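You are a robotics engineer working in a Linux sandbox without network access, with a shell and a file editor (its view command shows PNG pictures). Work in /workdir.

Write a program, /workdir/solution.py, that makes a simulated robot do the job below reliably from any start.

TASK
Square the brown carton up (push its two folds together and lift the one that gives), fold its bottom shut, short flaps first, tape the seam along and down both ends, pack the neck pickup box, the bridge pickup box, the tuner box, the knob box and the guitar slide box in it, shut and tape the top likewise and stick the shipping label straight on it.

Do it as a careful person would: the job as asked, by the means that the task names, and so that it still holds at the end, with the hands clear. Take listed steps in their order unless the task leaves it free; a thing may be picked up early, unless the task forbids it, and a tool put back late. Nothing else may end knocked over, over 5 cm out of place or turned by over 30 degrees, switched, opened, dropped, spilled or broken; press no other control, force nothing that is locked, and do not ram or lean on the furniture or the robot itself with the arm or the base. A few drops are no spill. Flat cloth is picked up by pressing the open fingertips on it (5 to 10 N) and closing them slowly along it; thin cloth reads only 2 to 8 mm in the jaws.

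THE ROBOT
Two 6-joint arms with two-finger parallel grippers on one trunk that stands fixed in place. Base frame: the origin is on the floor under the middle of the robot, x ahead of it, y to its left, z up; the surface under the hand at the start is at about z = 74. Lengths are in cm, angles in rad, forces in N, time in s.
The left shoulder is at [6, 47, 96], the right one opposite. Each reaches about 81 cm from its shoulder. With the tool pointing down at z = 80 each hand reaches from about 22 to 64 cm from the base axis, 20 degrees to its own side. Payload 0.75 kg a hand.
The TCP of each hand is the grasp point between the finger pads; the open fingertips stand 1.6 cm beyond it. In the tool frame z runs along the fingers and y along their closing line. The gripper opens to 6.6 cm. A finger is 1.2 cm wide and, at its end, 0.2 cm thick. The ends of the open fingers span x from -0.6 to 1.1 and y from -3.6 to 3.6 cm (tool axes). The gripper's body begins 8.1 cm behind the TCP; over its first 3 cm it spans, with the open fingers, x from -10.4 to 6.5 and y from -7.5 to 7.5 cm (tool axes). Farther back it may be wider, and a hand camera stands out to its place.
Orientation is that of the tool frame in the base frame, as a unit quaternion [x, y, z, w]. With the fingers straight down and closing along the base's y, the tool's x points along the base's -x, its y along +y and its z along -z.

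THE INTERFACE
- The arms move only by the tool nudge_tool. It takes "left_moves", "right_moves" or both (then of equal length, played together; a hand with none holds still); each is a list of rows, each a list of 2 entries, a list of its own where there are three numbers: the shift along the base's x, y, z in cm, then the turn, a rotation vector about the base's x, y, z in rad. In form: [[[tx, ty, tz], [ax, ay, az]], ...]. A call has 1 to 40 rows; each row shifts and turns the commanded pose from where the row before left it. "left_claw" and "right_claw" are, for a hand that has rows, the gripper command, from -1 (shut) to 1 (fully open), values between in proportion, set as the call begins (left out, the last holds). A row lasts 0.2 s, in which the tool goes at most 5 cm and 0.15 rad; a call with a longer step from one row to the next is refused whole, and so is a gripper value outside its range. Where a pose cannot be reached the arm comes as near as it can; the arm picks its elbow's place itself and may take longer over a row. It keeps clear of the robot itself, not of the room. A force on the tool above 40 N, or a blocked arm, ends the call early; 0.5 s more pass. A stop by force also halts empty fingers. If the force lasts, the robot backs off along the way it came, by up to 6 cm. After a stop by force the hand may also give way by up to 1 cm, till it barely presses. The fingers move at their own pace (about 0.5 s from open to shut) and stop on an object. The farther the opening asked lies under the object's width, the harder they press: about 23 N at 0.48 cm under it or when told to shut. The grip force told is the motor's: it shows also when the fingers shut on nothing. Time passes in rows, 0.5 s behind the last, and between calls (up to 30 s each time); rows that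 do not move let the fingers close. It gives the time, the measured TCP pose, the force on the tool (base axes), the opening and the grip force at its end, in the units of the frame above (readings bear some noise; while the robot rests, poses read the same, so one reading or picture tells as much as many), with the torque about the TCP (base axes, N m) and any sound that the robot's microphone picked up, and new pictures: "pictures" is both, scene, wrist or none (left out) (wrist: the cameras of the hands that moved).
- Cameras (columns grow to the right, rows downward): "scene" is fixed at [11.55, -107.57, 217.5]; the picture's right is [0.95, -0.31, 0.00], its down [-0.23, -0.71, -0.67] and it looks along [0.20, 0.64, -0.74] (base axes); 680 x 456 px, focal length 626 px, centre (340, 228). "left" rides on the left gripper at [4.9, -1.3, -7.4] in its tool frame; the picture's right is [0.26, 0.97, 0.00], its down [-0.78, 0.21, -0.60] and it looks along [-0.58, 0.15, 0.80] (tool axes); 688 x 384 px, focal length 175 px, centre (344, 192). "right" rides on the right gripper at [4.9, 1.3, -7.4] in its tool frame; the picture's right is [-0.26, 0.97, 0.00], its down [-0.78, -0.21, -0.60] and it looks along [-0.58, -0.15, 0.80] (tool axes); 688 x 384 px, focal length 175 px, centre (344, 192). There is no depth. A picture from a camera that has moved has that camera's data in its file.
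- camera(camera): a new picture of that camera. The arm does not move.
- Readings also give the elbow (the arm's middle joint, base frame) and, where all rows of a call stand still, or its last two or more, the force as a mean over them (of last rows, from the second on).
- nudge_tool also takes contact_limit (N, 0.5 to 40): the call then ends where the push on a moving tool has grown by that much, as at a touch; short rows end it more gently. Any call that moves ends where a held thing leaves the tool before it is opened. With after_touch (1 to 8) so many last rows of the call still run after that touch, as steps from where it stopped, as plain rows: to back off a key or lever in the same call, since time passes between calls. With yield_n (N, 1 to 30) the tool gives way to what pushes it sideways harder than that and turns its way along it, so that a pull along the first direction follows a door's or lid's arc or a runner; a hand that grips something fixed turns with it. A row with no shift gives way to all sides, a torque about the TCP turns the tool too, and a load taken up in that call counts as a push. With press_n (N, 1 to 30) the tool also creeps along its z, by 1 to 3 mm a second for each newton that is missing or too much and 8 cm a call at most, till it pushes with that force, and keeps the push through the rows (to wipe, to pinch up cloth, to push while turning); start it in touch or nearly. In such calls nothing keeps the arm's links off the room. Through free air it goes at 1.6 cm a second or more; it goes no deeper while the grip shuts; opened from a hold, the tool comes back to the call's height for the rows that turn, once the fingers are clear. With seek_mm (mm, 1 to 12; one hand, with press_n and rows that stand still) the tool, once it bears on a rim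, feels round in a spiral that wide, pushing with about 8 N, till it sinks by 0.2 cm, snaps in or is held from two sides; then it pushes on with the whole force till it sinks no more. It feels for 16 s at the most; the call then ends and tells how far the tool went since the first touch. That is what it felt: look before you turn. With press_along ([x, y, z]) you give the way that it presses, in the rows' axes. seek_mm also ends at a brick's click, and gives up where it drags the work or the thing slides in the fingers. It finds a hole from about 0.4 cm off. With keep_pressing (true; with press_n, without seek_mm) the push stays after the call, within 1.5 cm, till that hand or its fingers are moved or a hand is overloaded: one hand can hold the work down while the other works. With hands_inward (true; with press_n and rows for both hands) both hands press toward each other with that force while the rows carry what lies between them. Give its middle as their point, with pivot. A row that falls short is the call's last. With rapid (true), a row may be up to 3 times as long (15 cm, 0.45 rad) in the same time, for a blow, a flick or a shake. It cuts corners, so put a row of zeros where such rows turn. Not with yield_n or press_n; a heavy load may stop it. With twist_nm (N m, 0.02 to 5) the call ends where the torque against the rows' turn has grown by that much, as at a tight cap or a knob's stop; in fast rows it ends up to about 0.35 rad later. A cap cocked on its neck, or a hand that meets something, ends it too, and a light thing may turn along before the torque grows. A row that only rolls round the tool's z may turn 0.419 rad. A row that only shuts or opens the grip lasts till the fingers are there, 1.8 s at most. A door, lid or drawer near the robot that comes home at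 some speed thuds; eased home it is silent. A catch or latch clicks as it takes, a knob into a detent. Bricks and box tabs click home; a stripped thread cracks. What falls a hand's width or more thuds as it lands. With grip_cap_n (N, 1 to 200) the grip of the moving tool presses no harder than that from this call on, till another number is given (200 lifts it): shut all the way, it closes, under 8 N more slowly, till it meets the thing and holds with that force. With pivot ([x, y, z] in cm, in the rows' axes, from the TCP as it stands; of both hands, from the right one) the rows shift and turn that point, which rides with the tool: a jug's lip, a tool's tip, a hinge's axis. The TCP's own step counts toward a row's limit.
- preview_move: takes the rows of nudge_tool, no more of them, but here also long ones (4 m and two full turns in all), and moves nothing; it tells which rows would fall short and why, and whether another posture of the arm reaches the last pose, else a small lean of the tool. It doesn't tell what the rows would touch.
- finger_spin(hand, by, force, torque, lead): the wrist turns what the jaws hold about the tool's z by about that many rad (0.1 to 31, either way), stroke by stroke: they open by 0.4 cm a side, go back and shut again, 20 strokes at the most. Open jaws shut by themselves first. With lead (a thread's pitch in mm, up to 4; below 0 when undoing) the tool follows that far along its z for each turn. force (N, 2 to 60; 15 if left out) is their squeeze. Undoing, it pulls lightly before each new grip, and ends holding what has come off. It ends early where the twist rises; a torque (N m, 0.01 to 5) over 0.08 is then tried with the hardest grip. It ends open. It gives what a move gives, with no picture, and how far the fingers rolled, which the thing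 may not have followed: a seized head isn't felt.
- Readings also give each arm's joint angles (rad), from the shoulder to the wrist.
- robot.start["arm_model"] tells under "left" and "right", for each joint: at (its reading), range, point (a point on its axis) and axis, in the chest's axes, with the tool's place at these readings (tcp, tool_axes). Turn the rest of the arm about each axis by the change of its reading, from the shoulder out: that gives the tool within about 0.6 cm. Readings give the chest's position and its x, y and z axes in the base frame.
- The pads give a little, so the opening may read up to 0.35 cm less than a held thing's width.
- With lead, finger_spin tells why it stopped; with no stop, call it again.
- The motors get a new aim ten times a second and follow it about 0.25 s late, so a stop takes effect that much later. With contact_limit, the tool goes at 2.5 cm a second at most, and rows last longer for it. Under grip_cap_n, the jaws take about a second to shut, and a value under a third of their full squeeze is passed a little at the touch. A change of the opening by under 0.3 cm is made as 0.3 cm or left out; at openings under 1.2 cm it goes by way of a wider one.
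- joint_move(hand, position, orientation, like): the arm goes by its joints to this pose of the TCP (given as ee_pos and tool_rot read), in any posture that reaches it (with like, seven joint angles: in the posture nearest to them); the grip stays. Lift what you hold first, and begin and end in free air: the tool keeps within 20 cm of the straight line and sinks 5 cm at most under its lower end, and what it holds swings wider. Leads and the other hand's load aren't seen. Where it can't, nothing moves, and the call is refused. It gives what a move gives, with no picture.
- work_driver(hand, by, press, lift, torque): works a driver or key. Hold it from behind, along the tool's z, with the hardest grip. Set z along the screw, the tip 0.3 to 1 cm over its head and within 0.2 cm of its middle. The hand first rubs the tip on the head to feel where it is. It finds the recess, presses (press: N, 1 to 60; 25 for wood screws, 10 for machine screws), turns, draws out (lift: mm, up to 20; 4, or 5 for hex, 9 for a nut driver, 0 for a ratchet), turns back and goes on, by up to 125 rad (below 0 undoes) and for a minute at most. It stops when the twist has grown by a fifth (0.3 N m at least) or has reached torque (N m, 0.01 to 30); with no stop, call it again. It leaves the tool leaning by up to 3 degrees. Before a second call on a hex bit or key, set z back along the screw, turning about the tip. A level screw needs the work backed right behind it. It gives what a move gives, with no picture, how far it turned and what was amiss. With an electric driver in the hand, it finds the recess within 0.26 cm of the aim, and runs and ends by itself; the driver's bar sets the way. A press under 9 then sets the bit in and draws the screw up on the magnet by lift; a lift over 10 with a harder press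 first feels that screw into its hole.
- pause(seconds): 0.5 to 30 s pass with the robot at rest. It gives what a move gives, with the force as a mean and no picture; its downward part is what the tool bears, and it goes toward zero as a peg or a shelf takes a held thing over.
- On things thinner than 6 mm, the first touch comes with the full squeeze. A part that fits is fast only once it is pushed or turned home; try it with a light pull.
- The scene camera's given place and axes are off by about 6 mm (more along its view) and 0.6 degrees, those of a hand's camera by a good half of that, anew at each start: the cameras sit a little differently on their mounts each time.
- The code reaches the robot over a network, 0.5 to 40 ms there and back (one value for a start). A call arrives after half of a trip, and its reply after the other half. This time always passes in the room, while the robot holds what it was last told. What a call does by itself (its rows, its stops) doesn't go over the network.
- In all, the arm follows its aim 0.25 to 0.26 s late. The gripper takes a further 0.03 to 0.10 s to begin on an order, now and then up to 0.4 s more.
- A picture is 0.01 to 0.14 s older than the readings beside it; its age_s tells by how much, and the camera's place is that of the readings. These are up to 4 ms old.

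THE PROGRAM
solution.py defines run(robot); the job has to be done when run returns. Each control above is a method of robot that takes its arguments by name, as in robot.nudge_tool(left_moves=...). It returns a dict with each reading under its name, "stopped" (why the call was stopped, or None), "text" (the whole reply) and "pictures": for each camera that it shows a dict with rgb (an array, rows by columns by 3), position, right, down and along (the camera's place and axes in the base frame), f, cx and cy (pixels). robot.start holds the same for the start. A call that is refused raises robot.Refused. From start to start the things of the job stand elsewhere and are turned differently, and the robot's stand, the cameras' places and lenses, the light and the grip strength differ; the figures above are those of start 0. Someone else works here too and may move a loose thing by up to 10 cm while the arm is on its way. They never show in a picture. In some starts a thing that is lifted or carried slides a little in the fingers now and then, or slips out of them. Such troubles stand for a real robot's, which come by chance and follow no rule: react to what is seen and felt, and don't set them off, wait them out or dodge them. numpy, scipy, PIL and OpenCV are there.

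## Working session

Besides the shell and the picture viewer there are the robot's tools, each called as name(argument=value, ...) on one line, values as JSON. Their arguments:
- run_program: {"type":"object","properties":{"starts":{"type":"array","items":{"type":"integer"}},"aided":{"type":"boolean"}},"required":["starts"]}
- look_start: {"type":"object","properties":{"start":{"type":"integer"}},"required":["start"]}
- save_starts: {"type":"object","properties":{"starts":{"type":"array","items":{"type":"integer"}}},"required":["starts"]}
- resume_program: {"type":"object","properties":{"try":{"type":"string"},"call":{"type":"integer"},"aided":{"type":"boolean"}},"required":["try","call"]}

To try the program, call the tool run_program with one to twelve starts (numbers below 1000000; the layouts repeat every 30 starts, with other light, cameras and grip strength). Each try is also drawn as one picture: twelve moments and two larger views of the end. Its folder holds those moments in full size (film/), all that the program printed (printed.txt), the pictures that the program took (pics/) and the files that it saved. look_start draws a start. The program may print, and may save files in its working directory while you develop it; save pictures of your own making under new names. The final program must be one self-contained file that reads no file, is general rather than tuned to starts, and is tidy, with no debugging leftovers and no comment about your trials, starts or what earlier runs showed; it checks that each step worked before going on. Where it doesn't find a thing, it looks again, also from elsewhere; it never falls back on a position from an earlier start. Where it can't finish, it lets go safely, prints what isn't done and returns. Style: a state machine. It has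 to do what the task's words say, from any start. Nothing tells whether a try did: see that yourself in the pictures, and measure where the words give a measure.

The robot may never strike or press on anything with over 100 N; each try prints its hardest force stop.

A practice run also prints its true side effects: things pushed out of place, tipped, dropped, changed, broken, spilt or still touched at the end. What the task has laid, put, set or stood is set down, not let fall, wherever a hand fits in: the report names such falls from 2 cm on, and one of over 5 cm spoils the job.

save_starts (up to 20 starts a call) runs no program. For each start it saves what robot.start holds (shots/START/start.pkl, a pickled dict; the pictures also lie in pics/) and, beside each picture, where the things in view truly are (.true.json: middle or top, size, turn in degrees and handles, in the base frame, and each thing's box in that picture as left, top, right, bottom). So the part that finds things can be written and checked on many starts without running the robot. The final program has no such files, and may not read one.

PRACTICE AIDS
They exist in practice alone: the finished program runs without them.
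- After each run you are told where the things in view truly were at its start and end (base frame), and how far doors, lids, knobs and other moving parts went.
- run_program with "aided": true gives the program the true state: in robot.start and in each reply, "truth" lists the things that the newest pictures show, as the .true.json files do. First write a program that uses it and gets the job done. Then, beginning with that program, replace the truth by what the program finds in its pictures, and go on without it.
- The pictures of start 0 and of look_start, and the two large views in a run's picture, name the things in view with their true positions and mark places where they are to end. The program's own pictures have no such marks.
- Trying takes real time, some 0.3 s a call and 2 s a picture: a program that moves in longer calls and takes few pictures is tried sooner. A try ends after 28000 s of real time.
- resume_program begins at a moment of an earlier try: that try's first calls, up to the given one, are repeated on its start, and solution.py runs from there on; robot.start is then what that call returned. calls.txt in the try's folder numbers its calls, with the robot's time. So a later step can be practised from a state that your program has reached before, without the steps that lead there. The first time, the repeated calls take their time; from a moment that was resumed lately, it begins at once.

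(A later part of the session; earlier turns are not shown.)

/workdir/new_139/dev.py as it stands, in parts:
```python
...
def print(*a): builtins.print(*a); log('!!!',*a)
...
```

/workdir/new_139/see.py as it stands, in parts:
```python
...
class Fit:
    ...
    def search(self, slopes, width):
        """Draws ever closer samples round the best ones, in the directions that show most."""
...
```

View /workdir/runs/139_start122/film.png

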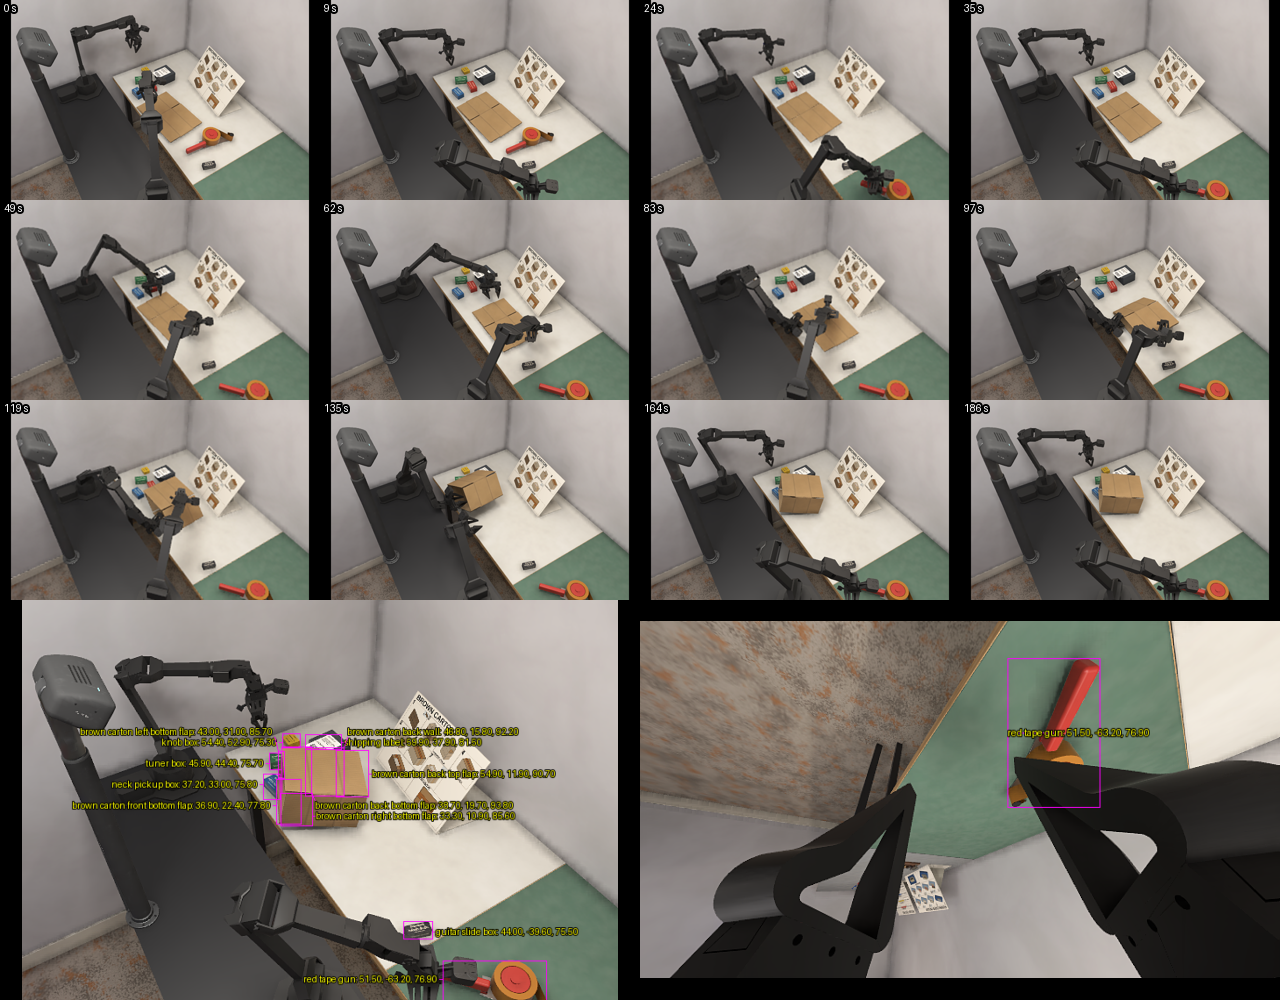

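```bash
cd /workdir && cat new/square.py && cat runs/139_start122/calls.txt | cut -c1-220 | sed -n 60,125p; ls runs/139_start122/pics | tail -40
```

```text
# ---------------------------------------------------------------- squaring the carton and standing it up

BENCH, MIDDLE = level_pose(50.5, 2, -90), level_pose(42, 0, 0)
FLAT_MIDDLE = Pose((8, 0, 0))
OUTER = {'left': vec(.25, 3.3, 1.6), 'right': vec(.25, -3.3, 1.6)}


def on_fold(hand, out, v, w):
    """The open hand with its outer fingertip `out` cm beside a fold of the flat carton, in the frame of its middle."""
    return place((-SIDE[hand] * (19 + out), v, w), tool(20, 24, -105) if hand == 'left' else tool(155, 20, 100), OUTER[hand])


def pinch(hand, bend=0., back=0.):
    """A hand on an upper short flap of the upright carton, bent inward by `bend` degrees."""
    s = SIDE[hand]
    return Pose((2.5, s * 11.15, 4.7), Rx(s * bend)) @ Pose((0, 0, 5.6 + back), tool(0, -14))


class Squaring(Handling):
    def fold_points(self, v):
        """What the hands sweep when they take the flat carton by its folds, `v` cm off their middles."""
        middle = self.flat.pose @ FLAT_MIDDLE
        return np.vstack([(middle @ on_fold(h, 1.8, v, w))(hand_points(6.6)) for h in HANDS for w in (0, 3)])

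    def fold_place(self):
        """Where along the folds the hands have most room, within the right arm's reach."""
        obstacles, middle = self.obstacles(self.flat), self.flat.pose @ FLAT_MIDDLE
        places = [v for v in (0, -1.5, 1.5, -3, 3, -4.5) if self.right.margin(middle @ on_fold('right', -2.3, v, 2)) > .1]
        return max(places + [-6], key=lambda v: min(1.5, clearance(self.fold_points(v), obstacles)) - abs(v) / 8)

    def push_flat(self):
        """Pushes the flat carton away from what hems in its left fold."""
        at = lambda pose, out, w: place(pose(-11 - out, 0, w), tool(pose.yaw, -5))
        flat = self.close_on(self.flat, lambda pose: self.travel(87, left=at(pose, 2, 2.5), left_claw=-1), 'left')
        self.move(left=at(flat, 2, 1.3))
        floor = self.feel('left')
        self.move(left=[at(flat, 2, floor + .35), at(flat, -5, floor + .35)], step=.6, free=False)
        self.move(left=[at(flat, -4, floor + 1), at(flat, -4, 9)])
        self.spot(self.flat, 'scene', 'left')

    def carry_flat(self):
        """Pushes the two folds together and carries the flat carton between them to the bench."""
        def hover(pose):
            v = self.fold_place()
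            if clearance(self.fold_points(v), self.obstacles(self.flat)) < -.5:
                raise Failed('there is no room for the hands beside the folds')
            self.travel(86, **{h: pose @ FLAT_MIDDLE @ on_fold(h, 1.8, v, 2) for h in HANDS}, left_claw=1, right_claw=1)
        now, want, v = self.close_on(self.flat, hover, *HANDS) @ FLAT_MIDDLE, BENCH @ FLAT_MIDDLE, self.fold_place()
        at = lambda hand, frame, out, w: frame @ on_fold(hand, out, v, w)
        self.move(**{h: at(h, now, 1.5, 1.3) for h in HANDS})
        floor = {h: self.feel(h, OUTER[h]) for h in HANDS}
        if max(floor.values()) > 1.8:
            raise Failed('something lies beside the folds')
        both = lambda frames, out, w: {h: [at(h, f, out, floor[h] + w) for f in frames] for h in HANDS}
        self.press('left', 5, rows=3, keep=True)
        self.move(right=at('right', now, 1.5, floor['right'] + .35))
        now = now @ Pose((-1.3, 0, 0))
        self.move(right=at('right', now, -1, floor['right'] + .35), step=.5, free=False)
        self.move(left=at('left', now, -.5, floor['left'] + .2), step=.4, free=False)
        half = Pose((now.p[0], (now.p[1] + want.p[1]) / 2, TABLE), now.R)
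        self.move(**both([now] + [half.toward(want, t) for t in np.linspace(0, 1, 5)], -.7, 1.75), step=.9, free=False)
        self.move(**both([want], -.35, .7), step=.5, free=False)
        self.flat.pose = BENCH
        self.move(**{h: [at(h, want, 2, floor[h] + 1), at(h, want, 2, 4)] for h in HANDS}, step=1)
        self.spot(self.flat)

    def pin_flat(self, height):
        """Slips the left fingertips between the layers, `height` cm over the table, and pins the lower layer down."""
        pin = lambda pose, v, w: place(pose(2.5, v, w), tool(pose.yaw + 90, 48, 90))
        anchor = lambda pose: place(pose(6, 3, 2.8), tool(48, 32))
        hover = lambda pose: self.travel(84, left=pin(pose, -14.6, 2), right=anchor(pose), left_claw=-1, right_claw=-1)
        flat = self.close_on(self.flat, hover, *HANDS)
        self.press('right', 10, keep=True)
        self.move(left=pin(flat, -14.4, 1.2))
        floor = self.feel('left')
        self.reach(left=pin(flat, -14, floor + height), tolerance=.12)
        self.move(left=pin(flat, -11.4, floor + height), step=.3, free=False)
        self.press('left', 6, unit(flat.R[:, 1] - UP))
        self.press('left', 12, keep=True, rows=8)
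        self.move(right=self.right.goal + UP * 4)
        if self.left.pose(TIP)[2] > TABLE + floor + .75:
            raise Failed('the fingertips did not get between the layers')

    def lift_fold(self):
        """Lifts the free fold and leads it over and back, until the walls stay square; gives whether it gave."""
        flat = self.flat.pose
        along, fingers = flat.R[:, 0], lambda tilt: tool(flat.yaw + 160, tilt, 105)
        beside = lambda w: place(flat(28.8, -3, w), fingers(20), OUTER['right'])
        self.travel(80, right=beside(1.5), right_claw=1)
        floor = self.feel('right', OUTER['right'])

        def arc(angle):
            t = min(1, angle / 45)
            return place(flat(vec(11, -3, floor) + Ry(-angle) @ vec(15.5 - 2 * t, 0, -.15 * t)),
                         fingers(np.interp(angle, (0, 30, 90, 150), (20, 50, 50, 32))), OUTER['right'])
        self.move(right=beside(floor + .3))
        self.move(right=arc(0) + UP * .2 - along * .3, step=.5, free=False)
        self.move(right=[arc(a) for a in (5, 10, 15, 20, 30)], step=.7, free=False)
        try:
            gave = self.see_tube(28, 15, 3, loaded=HANDS) > 18
        except Failed:
            gave = False
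        if not gave:
            self.move(right=[arc(a) for a in (20, 10, 3)] + [beside(floor + 1)], step=.7)
        angle, far = 30, 135
        for _ in range(5 * gave):
            self.move(right=[arc(a) for a in np.linspace(angle, far, 9)], step=1.3, free=False, wait=15)
            self.move(right=[arc(a) for a in np.linspace(far, 68, 8)], step=.9, free=False)
            angle, rest = 68, self.see_tube(88, 78, loaded=['left'])
            if rest > 88:
                break
        self.move(left=[self.left.goal + UP * 1.3, self.left.goal + UP * 1.3 - flat.R[:, 1] * 5.5], step=.5)
        self.move(right=self.right.goal + along * 4, left=self.left.goal + UP * 5)
        return gave

    def stand_up(self):
        """Takes the lying carton by two short flaps and stands it on the other end's flaps."""
        def lying():
            angle = np.radians(self.see_tube(90))
            return Pose(self.flat.pose(8.15 * np.cos(angle), 0, 8.3), Rz(self.flat.pose.yaw + 90) @ Ry(-90))
        both = lambda *frames, **how: {h: [f @ pinch(h, **how) for f in frames] for h in HANDS}
        self.travel(92, **{h: p[0] for h, p in both(lying(), back=6).items()}, left_claw=claw(5), right_claw=claw(5))
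        start, end = lying(), MIDDLE + UP * ON_SKIRT
        self.reach(**both(start, back=5), step=1.2)
        self.reach(**both(start), step=1.2)
        self.grip(left=0, right=0, wait=6)
        a, b = (frame + UP * (TABLE + 17 - frame.p[2]) for frame in (start, end))
        self.move(**both(a), step=1.2, holding=True)
        turning = lambda hand, t: (a.toward(b, t) - UP * 2 * t ** 3) @ pinch(hand, -25 * t ** 3)
        self.move(**{h: [turning(h, t) for t in np.linspace(0, 1, 10)[1:]] for h in HANDS}, step=1.5, turn=.08)
        self.move(**both(end, bend=-25), step=.6, free=False)
        self.flat.pose, self.carton = None, Carton(end, (-6, -6, 0, 0), (0, 0, 0, 0))
        loose = {h: end @ Pose(pinch(h, -3).p, pinch(h, -25).R) for h in HANDS}
        self.move(**loose, step=.8, left_claw=1, right_claw=1)
        self.move(**{h: p + UP * 5.5 for h, p in loose.items()}, step=1.2)
        self.see_carton()
60 94.3 s nudge_tool
61 97.4 s nudge_tool
62 97.4 s camera
63 97.4 s camera
64 97.4 s camera
65 106.5 s nudge_tool
66 111.5 s nudge_tool
67 111.5 s camera
68 111.5 s camera
69 111.5 s camera
70 118.8 s nudge_tool
71 123.9 s nudge_tool
72 123.9 s camera
73 123.9 s camera
74 123.9 s camera
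75 127.5 s nudge_tool
76 128.5 s nudge_tool
77 128.5 s camera
78 128.5 s camera
79 128.5 s camera
80 135.2 s nudge_tool
81 135.2 s camera
82 135.2 s camera
83 135.2 s camera
84 137.3 s nudge_tool
85 138.8 s nudge_tool
86 143.7 s nudge_tool
87 149.1 s nudge_tool
88 149.1 s camera
89 149.1 s camera
90 149.1 s camera
91 150.6 s nudge_tool
92 152.3 s nudge_tool
93 154.4 s nudge_tool
94 156.6 s nudge_tool
95 156.6 s camera
96 156.6 s camera
97 156.6 s camera
98 158.0 s nudge_tool
99 159.7 s nudge_tool
100 161.8 s nudge_tool
101 164.0 s nudge_tool
102 164.0 s camera
103 164.0 s camera
104 164.0 s camera
105 165.4 s nudge_tool
106 167.2 s nudge_tool
107 169.3 s nudge_tool
108 171.4 s nudge_tool
109 171.4 s camera
110 171.4 s camera
111 171.4 s camera
112 172.8 s nudge_tool
113 174.6 s nudge_tool
114 176.7 s nudge_tool
115 178.8 s nudge_tool
116 178.8 s camera
117 178.8 s camera
118 178.8 s camera
119 180.2 s nudge_tool
120 182.0 s nudge_tool
121 184.1 s nudge_tool
122 186.2 s nudge_tool
093_right.json
093_right.png
094_scene.json
094_scene.png
096_left.json
096_left.png
097_right.json
097_right.png
098_scene.json
098_scene.png
104_left.json
104_left.png
105_right.json
105_right.png
106_scene.json
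106_scene.png
111_left.json
111_left.png
112_right.json
112_right.png
113_scene.json
113_scene.png
118_left.json
118_left.png
119_right.json
119_right.png
120_scene.json
120_scene.png
125_left.json
125_left.png
126_right.json
126_right.png
127_scene.json
127_scene.png
132_left.json
132_left.png
133_right.json
133_right.png
134_scene.json
134_scene.png
```

```bash
cd /workdir && ls runs/139_start122/pics | grep png | sed -n 28,62p | tr '\n' ' '; ls runs/139_start122/film; python3 - <<'E'
from PIL import Image
import glob
fs=sorted(glob.glob('/workdir/runs/139_start122/pics/*.png'))
import re
sel=[f for f in fs if 66<=int(re.search(r'(\d+)_\w+\.png',f).group(1))<=90]
print(sel)
W=Image.new('RGB',(688*3,400*((len(sel)+2)//3)))
for i,f in enumerate(sel):
    im=Image.open(f); im=im.crop((0,0,688,400)) if 'scene' in f else im
    W.paste(im,(688*(i%3),400*(i//3)))
W=W.resize((W.width*3//4,W.height*3//4)); W.save('/workdir/v.png'); print(W.size)
E
```

```text
076_right.png 077_scene.png 081_left.png 082_right.png 083_scene.png 087_left.png 088_right.png 089_scene.png 092_left.png 093_right.png 094_scene.png 096_left.png 097_right.png 098_scene.png 104_left.png 105_right.png 106_scene.png 111_left.png 112_right.png 113_scene.png 118_left.png 119_right.png 120_scene.png 125_left.png 126_right.png 127_scene.png 132_left.png 133_right.png 134_scene.png 00_0s.png
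01_9s.png
02_24s.png
03_35s.png
04_49s.png
05_62s.png
06_83s.png
07_97s.png
08_119s.png
09_135s.png
10_164s.png
11_186s.png
['/workdir/runs/139_start122/pics/075_left.png', '/workdir/runs/139_start122/pics/076_right.png', '/workdir/runs/139_start122/pics/077_scene.png', '/workdir/runs/139_start122/pics/081_left.png', '/workdir/runs/139_start122/pics/082_right.png', '/workdir/runs/139_start122/pics/083_scene.png', '/workdir/runs/139_start122/pics/087_left.png', '/workdir/runs/139_start122/pics/088_right.png', '/workdir/runs/139_start122/pics/089_scene.png']
(1548, 900)
```

View /workdir/v.png

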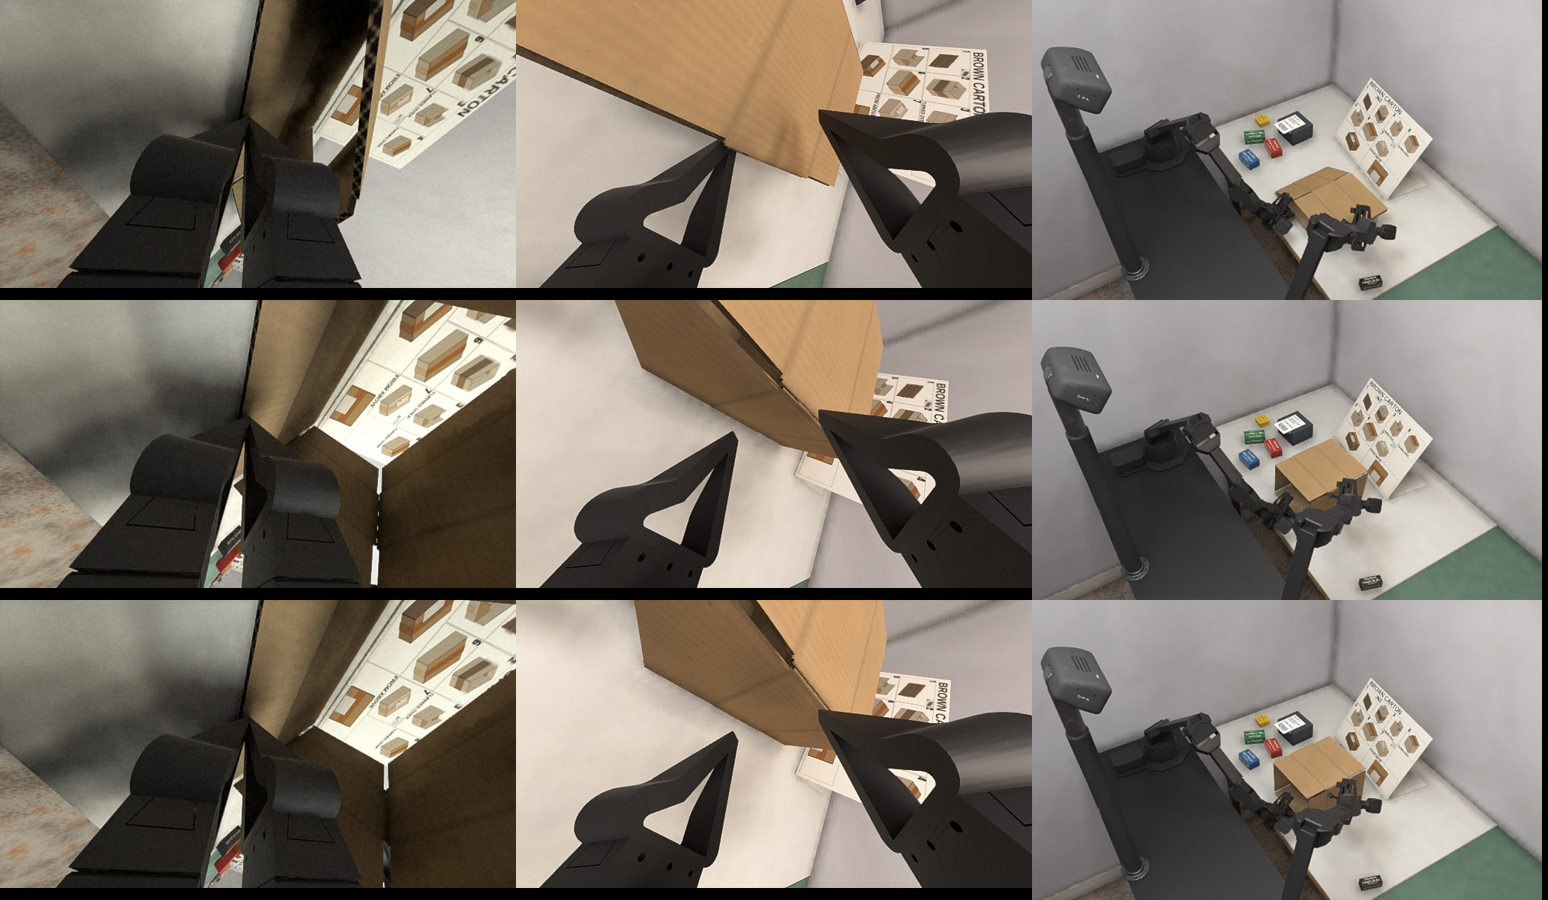

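```bash
cd /workdir && cat > sheet.py <<'E'
import sys,glob,re
from PIL import Image
run,a,b=sys.argv[1],int(sys.argv[2]),int(sys.argv[3]); which=sys.argv[4:] or ['left','right','scene']
fs=sorted(glob.glob('/workdir/runs/%s/pics/*.png'%run),key=lambda f:int(re.search(r'(\d+)_\w+\.png',f).group(1)))
sel=[f for f in fs if a<=int(re.search(r'(\d+)_\w+\.png',f).group(1))<=b and any(w in f.split('/')[-1] for w in which)]
print([f.split('/')[-1] for f in sel])
W=Image.new('RGB',(688*3,400*((len(sel)+2)//3)))
for i,f in enumerate(sel):
    im=Image.open(f); im=im.crop((0,0,688,400)) if 'scene' in f else im
    W.paste(im,(688*(i%3),400*(i//3)))
W=W.resize((W.width*3//4,W.height*3//4)); W.save('/workdir/v.png'); print(W.size)
E
python3 sheet.py 139_start122 92 106; cat runs/139_start122/pics/087_left.json; cat runs/139_start122/pics/092_left.json;  cat runs/139_start122/pics/096_left.json; ls runs/139_start122
```

```text
['092_left.png', '093_right.png', '094_scene.png', '096_left.png', '097_right.png', '098_scene.png', '104_left.png', '105_right.png', '106_scene.png']
(1548, 900)
{"position": [30.68, 2.62, 79.48], "right": [0.6482, 0.2053, 0.7333], "down": [-0.3885, -0.7391, 0.5503], "along": [0.6549, -0.6416, -0.3993], "f": 175.4, "cx": 344.0, "cy": 192.0, "age_s": 0.082}{"position": [25.24, 3.19, 84.69], "right": [0.6529, 0.2126, 0.7269], "down": [-0.368, -0.7499, 0.5498], "along": [0.6621, -0.6265, -0.4114], "f": 175.4, "cx": 344.0, "cy": 192.0, "age_s": 0.107}{"position": [23.73, 15.11, 82.22], "right": [0.0514, 0.9763, -0.2102], "down": [-0.3528, 0.2147, 0.9108], "along": [0.9344, 0.0274, 0.3554], "f": 175.4, "cx": 344.0, "cy": 192.0, "age_s": 0.083}calls.txt
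film
film.png
pics
printed.txt
solution.py
```

View /workdir/v.png

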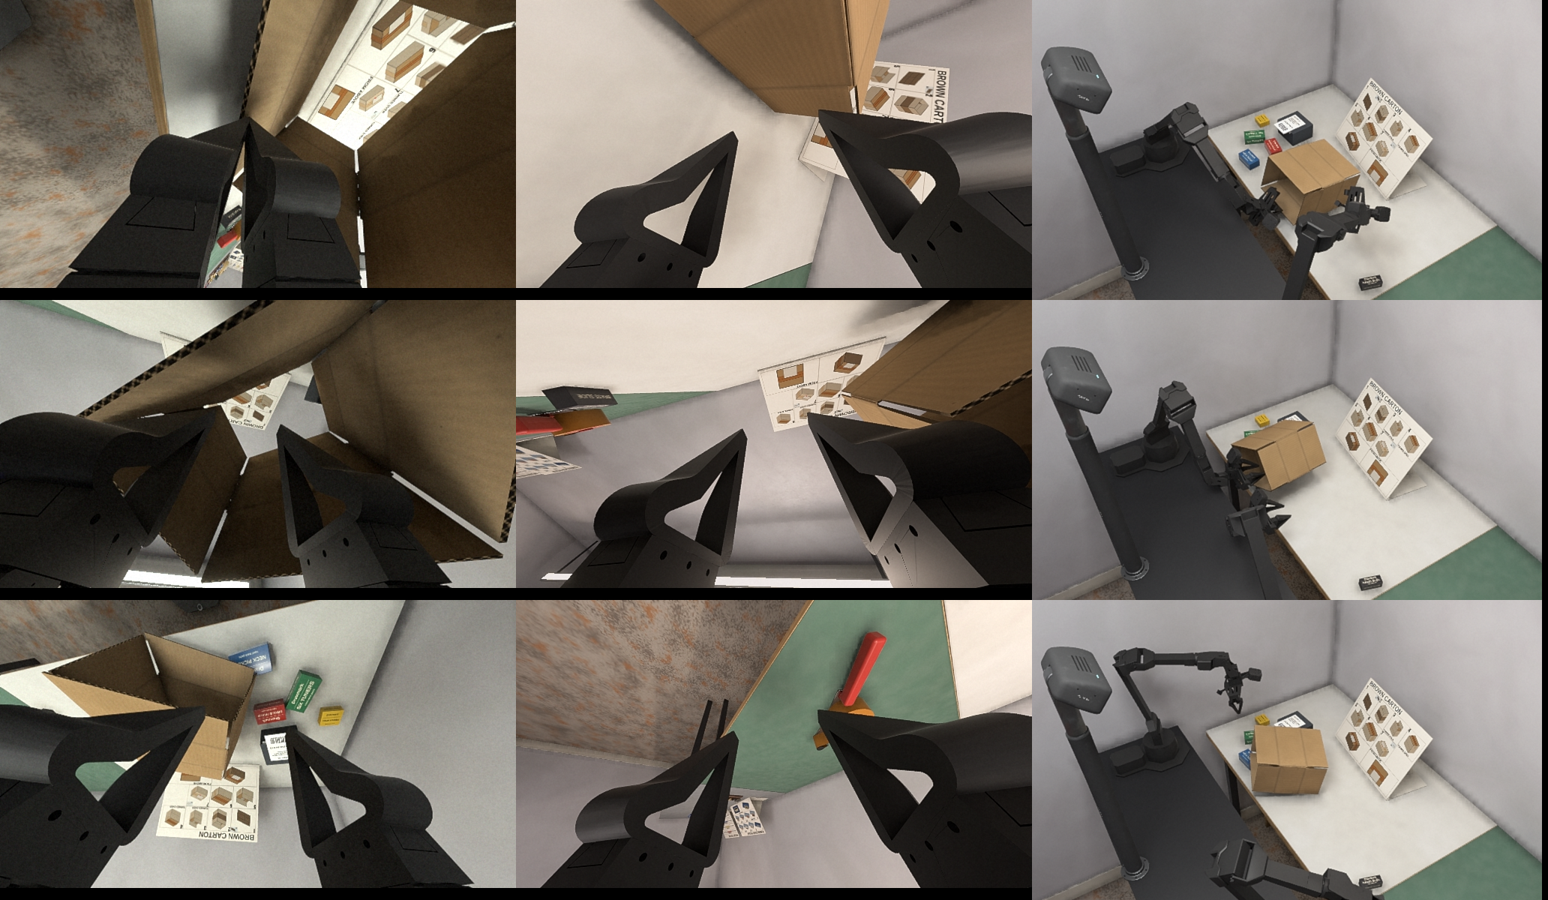

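```bash
cd /workdir && cat new/core.py
```

```text
import re
from collections import Counter
from contextlib import suppress
from functools import partial
from itertools import product

import numpy as np
import cv2
from scipy.linalg import block_diag
from scipy.ndimage import gaussian_filter1d, maximum_filter1d, minimum_filter1d, uniform_filter1d
from scipy.spatial.transform import Rotation

HANDS = ('left', 'right')
SIDE = {'left': 1, 'right': -1}
UP = np.array([0., 0., 1.])
TABLE = 74.0


# ---------------------------------------------------------------- geometry

def rot(v):
    return cv2.Rodrigues(np.array(v, float))[0]


def rotvec(R):
    return Rotation.from_matrix(R).as_rotvec()


def Rx(deg):
    return rot([np.radians(deg), 0, 0])


def Ry(deg):
    return rot([0, np.radians(deg), 0])


def Rz(deg):
    return rot([0, 0, np.radians(deg)])


def vec(*a):
    return np.array(a, float)


def unit(v):
    return np.asarray(v, float) / np.linalg.norm(v)


def heading(v):
    return np.degrees(np.arctan2(v[1], v[0]))


def wrap(deg, period=360):
    return (deg + period / 2) % period - period / 2


class Pose:
    """A rigid frame: a point p and the axes R."""

    def __init__(self, p=(0, 0, 0), R=np.eye(3)):
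        self.p, self.R = np.array(p, float), np.array(R, float)

    def __matmul__(self, other):
        return Pose(self.p + self.R @ other.p, self.R @ other.R)

    def __call__(self, *x):
        return np.asarray(x[0] if len(x) == 1 else x, float) @ self.R.T + self.p

    def __add__(self, shift):
        return Pose(self.p + shift, self.R)

    def __sub__(self, shift):
        return Pose(self.p - shift, self.R)

    def inv(self):
        return Pose(-self.R.T @ self.p, self.R.T)

    def local(self, x):
        return (np.asarray(x, float) - self.p) @ self.R

    def toward(self, other, t):
        return Pose(self.p + t * (other.p - self.p), rot(t * rotvec(other.R @ self.R.T)) @ self.R)

    def gap(self, other):
        """Distance in cm and angle in rad to another pose."""
        return np.linalg.norm(other.p - self.p), np.linalg.norm(rotvec(other.R @ self.R.T))

    @property
    def yaw(self):
        return heading(self.R[:, 0])


def tool(azimuth, tilt, roll=0):
    """Tool axes: fingers `tilt` degrees off straight down, towards `azimuth`."""
    return Rz(azimuth) @ Ry(-tilt) @ np.diag([-1., 1., -1.]) @ Rz(roll)


TIP = vec(0.25, 0, 1.6)


def place(point, R, part=TIP):
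    """The tool pose that brings `part` (tool frame) to `point`."""
    return Pose(np.asarray(point, float) - R @ np.asarray(part, float), R)


def grid(lo, hi, n):
    return np.stack(np.meshgrid(*map(np.linspace, lo, hi, np.broadcast_to(n, 3))), -1).reshape(-1, 3)


def back_off(pose, by):
    return pose - pose.R[:, 2] * by


def amended(pose, error, pivot=None):
    """The pose shifted (cm) and turned (degrees) about a pivot, by default its fingertips."""
    pivot, R = pose(TIP) if pivot is None else pivot, rot(np.radians(error[3:]))
    return Pose(pivot + error[:3] + R @ (pose.p - pivot), R @ pose.R)


def kinship(a, b):
    """How alike the errors of an arm are in two sets of postures."""
    return np.exp(-((np.atleast_2d(a)[:, None] - b) ** 2).sum(2) / (2 * 1.2 ** 2))


# ---------------------------------------------------------------- the arms

def hand_points(width):
    """Points on the outside of a hand and its wrist, in the tool frame."""
    fingers = [(.25 + x * (.6 + 2.4 * t), s * (width / 2 + .2 + 3.4 * t), 1.6 - 9.7 * t)
               for t in np.linspace(0, 1, 14) for x in (-1, 0, 1) for s in (-1, 1)]
    return np.vstack([fingers, grid((-2.5, -7.5, -11), (2.5, 7.5, -8.1), 5), grid((-10.4, -2.5, -14), (7, 2.5, -8), 5),
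                      grid((-3, -3, -23), (3, 3, -15), 3)])


HAND_POINTS = hand_points(6.6)


class Failed(Exception):
    """A step did not work."""


class Slipped(Failed):
    """What the fingers were shut on has left them."""


class Arm:
    """Kinematics of one arm, with the errors of its readings and the play that friction leaves in its joints."""
    UPPER, FORE, HAND, BEND = 30.59, 30.0, 19.98, 0.1965
    LOW = vec(-3.054, -1.815, 0.035, -3.054, -1.83, -3.054)
    HIGH = vec(3.054, 1.2217, 3.106, 3.054, 2.199, 3.054)

    def __init__(self, name):
        self.name = name
        self.shoulder = vec(6, 47 * SIDE[name], 96)
        self.signs = vec(-1, 1, 1, -1, 1, -1) if name == 'left' else np.ones(6)
        self.offsets, self.postures, self.drifts = np.zeros(6), np.zeros((0, 6)), np.zeros((0, 6))
        self.q = self.aim = self.sent = self.side = self.width = None
        self.wall = np.inf

    def read(self, reply):
        told = np.delete(reply[self.name + '_joint angles'], 2) * self.signs
        pose = Pose(reply[self.name + '_ee_pos'], Rotation.from_quat(reply[self.name + '_tool_rot']).as_matrix())
        q = self.solve(pose, told)
        self.q = told if q is None else q
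        self.width = reply[self.name + '_grip_width']

    @property
    def pose(self):
        return self.forward(self.q)

    @property
    def goal(self):
        return self.forward(self.aim)

    def elbow(self, q):
        a = q[1] + self.BEND
        return self.shoulder + self.UPPER * vec(np.sin(a) * np.cos(q[0]), np.sin(a) * np.sin(q[0]), np.cos(a))

    def nominal(self, q):
        """The tool's pose as the robot reads it at these joint angles."""
        fore = rot([0, 0, q[0]]) @ rot([0, q[1] + q[2], 0])
        R = fore @ rot([0, 0, q[3]]) @ rot([0, q[4], 0]) @ rot([0, 0, q[5]])
        return Pose(self.elbow(q) + self.FORE * fore[:, 2] + self.HAND * R[:, 2], R)

    def solve(self, pose, near=None):
        """Joint angles that read as a pose (the wrist posture closest to `near`), or None."""
        w = pose.p - self.HAND * pose.R[:, 2] - self.shoulder
        c = (w @ w - self.UPPER ** 2 - self.FORE ** 2) / (2 * self.UPPER * self.FORE)
        if abs(c) > 1.1:
            return None
        yaw, e = np.arctan2(w[1], w[0]), np.arccos(np.clip(c, -1, .985))
        a = np.arctan2(np.hypot(w[0], w[1]), w[2]) - np.arctan2(self.FORE * np.sin(e), self.UPPER + self.FORE * np.cos(e))
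        M = (rot([0, 0, yaw]) @ rot([0, a + e, 0])).T @ pose.R
        q = vec(yaw, a - self.BEND, e + self.BEND, np.arctan2(M[1, 2], M[0, 2]),
                np.arccos(np.clip(M[2, 2], -1, 1)), np.arctan2(M[2, 1], -M[2, 0]))
        if near is None:
            return q
        return min((near + wrap(x - near, 2 * np.pi) for x in (q, self.flipped(q))), key=lambda x: np.abs(x - near).sum())

    @staticmethod
    def flipped(q):
        """The posture with the same pose and the wrist bent the other way."""
        return wrap(q * [1, 1, 1, 1, -1, 1] + [0, 0, 0, np.pi, 0, np.pi], 2 * np.pi)

    def drift(self, q):
        return kinship(q, self.postures)[0] @ self.drifts

    def forward(self, q):
        """Where the tool truly is at these joint angles, as far as the cameras have shown."""
        return amended(self.nominal(q + self.offsets), self.drift(q))

    def joints(self, pose, near=None):
        """Joint angles that truly bring the tool to a pose, or None."""
        q = self.solve(pose, near)
        for _ in range(2):
            if q is not None:
                q = self.solve(amended(pose, -self.drift(q)), q)
        return None if q is None else q - self.offsets

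    def jacobian(self, q):
        """Shift (cm) and turn (degrees) of the fingertips per degree of each joint."""
        here, there = self.nominal(q), [self.nominal(q + np.radians(.01) * e) for e in np.eye(6)]
        return 100 * np.array([np.r_[p(TIP) - here(TIP), np.degrees(rotvec(p.R @ here.R.T))] for p in there]).T

    def margin(self, pose, near=None):
        """How far the joints are from their limits (rad) and the arm from the wall (dm); negative out of reach."""
        q = self.solve(pose, near)
        if q is None:
            return -1.
        room = self.wall - max(pose(HAND_POINTS)[:, 1].max(), self.elbow(q)[1] + 7.5)
        return min((q - self.LOW).min(), (self.HIGH - q).min(), q[2] - self.BEND - 0.25, room / 10)

    def off_wall(self, pose):
        return pose - vec(0, max(0, pose(HAND_POINTS)[:, 1].max() + .7 - self.wall), 0)

    def raised(self, pose, height):
        """The pose with its fingertips lifted to `height`, or as far as the arm reaches."""
        pose, lifts = self.off_wall(pose), np.linspace(max(0, height - pose(TIP)[2]), 0, 5)
        return next((pose + UP * z for z in lifts if self.margin(pose + UP * z) > 0), pose)

    def fingers(self):
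        """The corners of either finger, in the tool frame."""
        sections = (.7, .7, .35, 1.7), (1.9, 1.4, 4, -3), (2.3, 1.6, 4.5, -6.5)
        return [[(.25 + x * half, side * (self.width / 2 + y), z) for inner, outer, thick, z in sections
                 for half, y in ((inner, -.1), (outer, thick)) for x in (-1, 1)] for side in (-1, 1)]

    def pieces(self):
        """The corners of the convex pieces that make up the arm."""
        pose, elbow, cube = self.pose, self.elbow(self.q), grid((-1, -1, -1), (1, 1, 1), 2)
        links = [(self.shoulder, elbow, 4.5), (elbow, pose(0, 0, -self.HAND), 3), (pose(0, 0, -self.HAND), pose(0, 0, -10), 3)]
        hand = self.fingers() + [grid((-3, -7.7, -11.5), (3, 7.7, -5.5), 2), grid((-11, -3, -14), (7.5, 3, -6.5), 2)]
        return [np.vstack([a + r * cube, b + r * cube]) for a, b, r in links] + [pose(points) for points in hand]

    def play(self, q):
        """Per joint: the sag under gravity and half the width of the friction band."""
        a = np.sin(q[1] + self.BEND)
        return vec(0, 22 * a - 6, 4, 0, 2, 0) * 1e-3, vec(3, 7 + 9.5 * abs(a), 7, 3, 3, 3) * 1e-3

    def follow(self, poses):
        """The postures that take the tool through the poses."""
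        postures = [self.aim]
        for pose in poses:
            q = self.joints(self.off_wall(pose), postures[-1])
            if q is None or max((self.LOW - q).max(), (q - self.HIGH).max()) > .15:
                raise Failed('the %s hand cannot reach %s' % (self.name, pose.p.round()))
            postures.append(np.clip(q, self.LOW + .04, self.HIGH - .04))
        return postures[1:]

    def rows(self, postures):
        """Rows that lead the tool through the postures, each joint led past its friction."""
        sag, band = self.play(self.q)
        anchor = self.aim
        side = np.clip((self.sent + sag - anchor) / band, -1, 1)
        last, rows = self.nominal(self.sent), []
        for q in postures:
            moved = np.abs(q - anchor) > 0.002
            side = np.where(moved, np.sign(q - anchor), side)
            anchor = np.where(moved, q, anchor)
            sag, band = self.play(q)
            self.sent = q - sag + side * band
            aim = self.nominal(self.sent)
            aim = last.toward(aim, 1 / max(1, *np.divide(last.gap(aim), (4.9, .148))))
            rows.append([(aim.p - last.p).tolist(), rotvec(aim.R @ last.R.T).tolist()])
            last = aim
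        self.aim, self.side = q, side
        return rows

    def relearn(self, before):
        """After a free move: explain the pose reached by the friction band alone."""
        sag, band = self.play(self.q)
        slid = (self.q - before) * self.side > 0.004
        inside = np.clip((self.sent + sag - self.q) / band, -0.8, 0.8)
        self.sent, self.aim = self.q - sag + band * np.where(slid, self.side, inside), self.q

    def bear(self, along, force):
        """After a press: the command lies beyond the friction band, in the pressing direction."""
        sag, band = self.play(self.q)
        torque = unit(along) @ self.jacobian(self.q)[:3] * np.degrees(.01) * force
        self.side = np.clip(torque / 0.5, -1, 1)
        self.sent, self.aim = self.q - sag + band * self.side, self.q

    def reset(self):
        self.sent, self.aim, self.side = self.q, self.q, np.zeros(6)


class Body:
    """Both arms, moved by target poses."""
    STILL = [[0, 0, 0], [0, 0, 0]]

    def __init__(self, robot):
        self.robot = robot
        self.arm = {h: Arm(h) for h in HANDS}
        self.left, self.right = self.arm['left'], self.arm['right']
        self.take(robot.start)
        for arm in self.arm.values():
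            arm.reset()

    def take(self, reply):
        self.reply = reply
        for arm in self.arm.values():
            arm.read(reply)
        return reply

    def nudge(self, **args):
        """One call of the tool; raises Failed where it was cut short."""
        self.take(self.robot.nudge_tool(**args))
        short = re.findall(r'short by ([\d.]+) cm and ([\d.]+) rad', self.reply['text'])
        why = self.reply['stopped'] or any(float(cm) > 2 or float(rad) > .1 for cm, rad in short) and 'a pose is out of reach'
        if why:
            for h in HANDS:
                if h + '_moves' in args:
                    self.arm[h].reset()
            raise (Slipped if 'left the tool' in why else Failed)(why)

    def move(self, left=None, right=None, step=2.5, turn=0.11, free=True, wait=0, holding=False, **args):
        """Goes through a pose or a list of poses per hand.

        With `free` false the hand may bear on something, and what it falls short is kept as a push.
        """
        paths = {h: p if isinstance(p, list) else [p] for h, p in zip(HANDS, (left, right)) if p is not None}
        legs = max(map(len, paths.values()))
        paths = {h: [self.arm[h].goal] + p + p[-1:] * (legs - len(p)) for h, p in paths.items()}
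        dense = {h: [] for h in paths}
        for i in range(legs):
            gaps = [p[i].gap(p[i + 1]) for p in paths.values()]
            n = int(np.ceil(max(max(d / step, a / turn, 1e-6) for d, a in gaps)))
            for h, p in paths.items():
                dense[h] += [p[i].toward(p[i + 1], (k + 1) / n) for k in range(n)]
        for h in dense:
            dense[h] = self.arm[h].follow(dense[h] + dense[h][-1:] * wait)
        done = 0
        while done < len(dense[h]):
            before = {h: self.arm[h].q for h in dense}
            try:
                self.nudge(**{h + '_moves': self.arm[h].rows(p[done:done + 40]) for h, p in dense.items()}, **args)
                done += 40
            except Slipped as why:
                if holding:
                    raise
                done += int(re.search(r'row (\d+)', str(why)).group(1))
        if free:
            for h in dense:
                self.arm[h].relearn(before[h])

    def reach(self, left=None, right=None, tolerance=0.2, tries=3, **args):
        """A free move, corrected until the hands are within `tolerance` of their last poses, or get no nearer."""
        self.move(left, right, **args)
        ends = {h: p[-1] if isinstance(p, list) else p for h, p in zip(HANDS, (left, right)) if p is not None}
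        last = dict.fromkeys(ends, np.inf)
        for _ in range(tries):
            off = {h: max(np.divide(self.arm[h].pose.gap(p), (tolerance, .025))) for h, p in ends.items()}
            ends, last = {h: p for h, p in ends.items() if 1 < off[h] < max(2, .8 * last[h])}, off
            if ends:
                self.move(**ends, holding=args.get('holding', False))

    def travel(self, height, left=None, right=None, **args):
        """Up to `height` (of the fingertips), across by the joints, and down to the poses."""
        paths = {}
        for h, end in zip(HANDS, (left, right)):
            if end is None:
                continue
            arm = self.arm[h]
            qa, qb = arm.joints(arm.raised(arm.goal, height), arm.q), arm.joints(arm.raised(end, height))
            if qa is None or qb is None:
                raise Failed('the %s hand cannot reach %s' % (h, end.p.round()))
            across = [arm.forward(qa + (qb - qa) * t) for t in np.linspace(0, 1, 7)]
            paths[h] = [arm.raised(p, height) for p in across] + [end]
        self.move(step=4, turn=0.13, **paths, **args)

    def swing(self, hand, pose, bend, **args):
        """Goes by the joints to a pose, with the wrist bent down (1) or up (-1)."""
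        arm = self.arm[hand]
        start, end = arm.aim, arm.solve(pose)
        end = end if end is None else arm.joints(pose, end if bend > 0 else arm.flipped(end))
        if end is None:
            raise Failed('the %s hand cannot reach %s' % (hand, pose.p.round()))
        if start[4] * end[4] < 0:
            before, after = (np.r_[(start + end)[:3] / 2, 0, side * .45, end[3] + end[5]] for side in (-bend, bend))
            self.sweep(hand, start, before, **args)
            goal = arm.nominal(after)
            turn, like = Rotation.from_matrix(goal.R).as_quat(), np.insert(after * arm.signs, 2, 0)
            self.take(self.robot.joint_move(hand=hand, position=goal.p.tolist(), orientation=turn.tolist(), like=like.tolist()))
            arm.reset()
            start = arm.q
        self.sweep(hand, start, end, **args)

    def sweep(self, hand, start, end, **args):
        shares = np.linspace(0, 1, 2 + int(np.abs(end - start).max() / .35))[1:]
        self.move(**{hand: [self.arm[hand].forward(start + (end - start) * t) for t in shares]}, step=4, turn=.13, **args)

    def grip(self, wait=4, **claws):
        """Sets the openings (cm; 0 shuts) of the named hands, which stay where they are."""
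        args = {k: claws.pop(k) for k in list(claws) if k not in HANDS}
        for h, width in claws.items():
            args[h + '_claw'] = claw(width)
            args[h + '_moves'] = [self.STILL] * wait
        self.nudge(**args)

    def clamp(self, hand, least, most, what):
        """Shuts a hand on a thing that is between so many cm wide."""
        self.grip(**{hand: 0}, wait=6)
        if not least < self.arm[hand].width < most:
            raise Failed('the %s hand did not get the %s' % (hand, what))

    def press(self, hand, force, along=-UP, rows=12, keep=False):
        """Creeps along a direction until the hand pushes with `force`; with `keep` it goes on pushing."""
        extra = {'keep_pressing': True} if keep else {}
        self.nudge(**{hand + '_moves': [self.STILL] * rows}, press_n=force, press_along=list(map(float, along)), **extra)
        self.arm[hand].bear(along, force)

    def rub(self, hand, poses, force, along=-UP, keep=False, **args):
        """Goes through poses while pushing with `force` along a direction."""
        extra = {'keep_pressing': True} if keep else {}
        self.move(**{hand: poses}, free=False, press_n=force, press_along=list(map(float, along)), **extra, **args)
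        self.arm[hand].bear(along, force)

    def feel(self, hand, part=TIP):
        """Touches what lies under a fingertip; gives the height above the table at which it is felt."""
        self.press(hand, 5)
        return self.arm[hand].pose(part)[2] - TABLE


def claw(width):
    return float(np.clip(width / 3.3 - 1, -1, 1))
```

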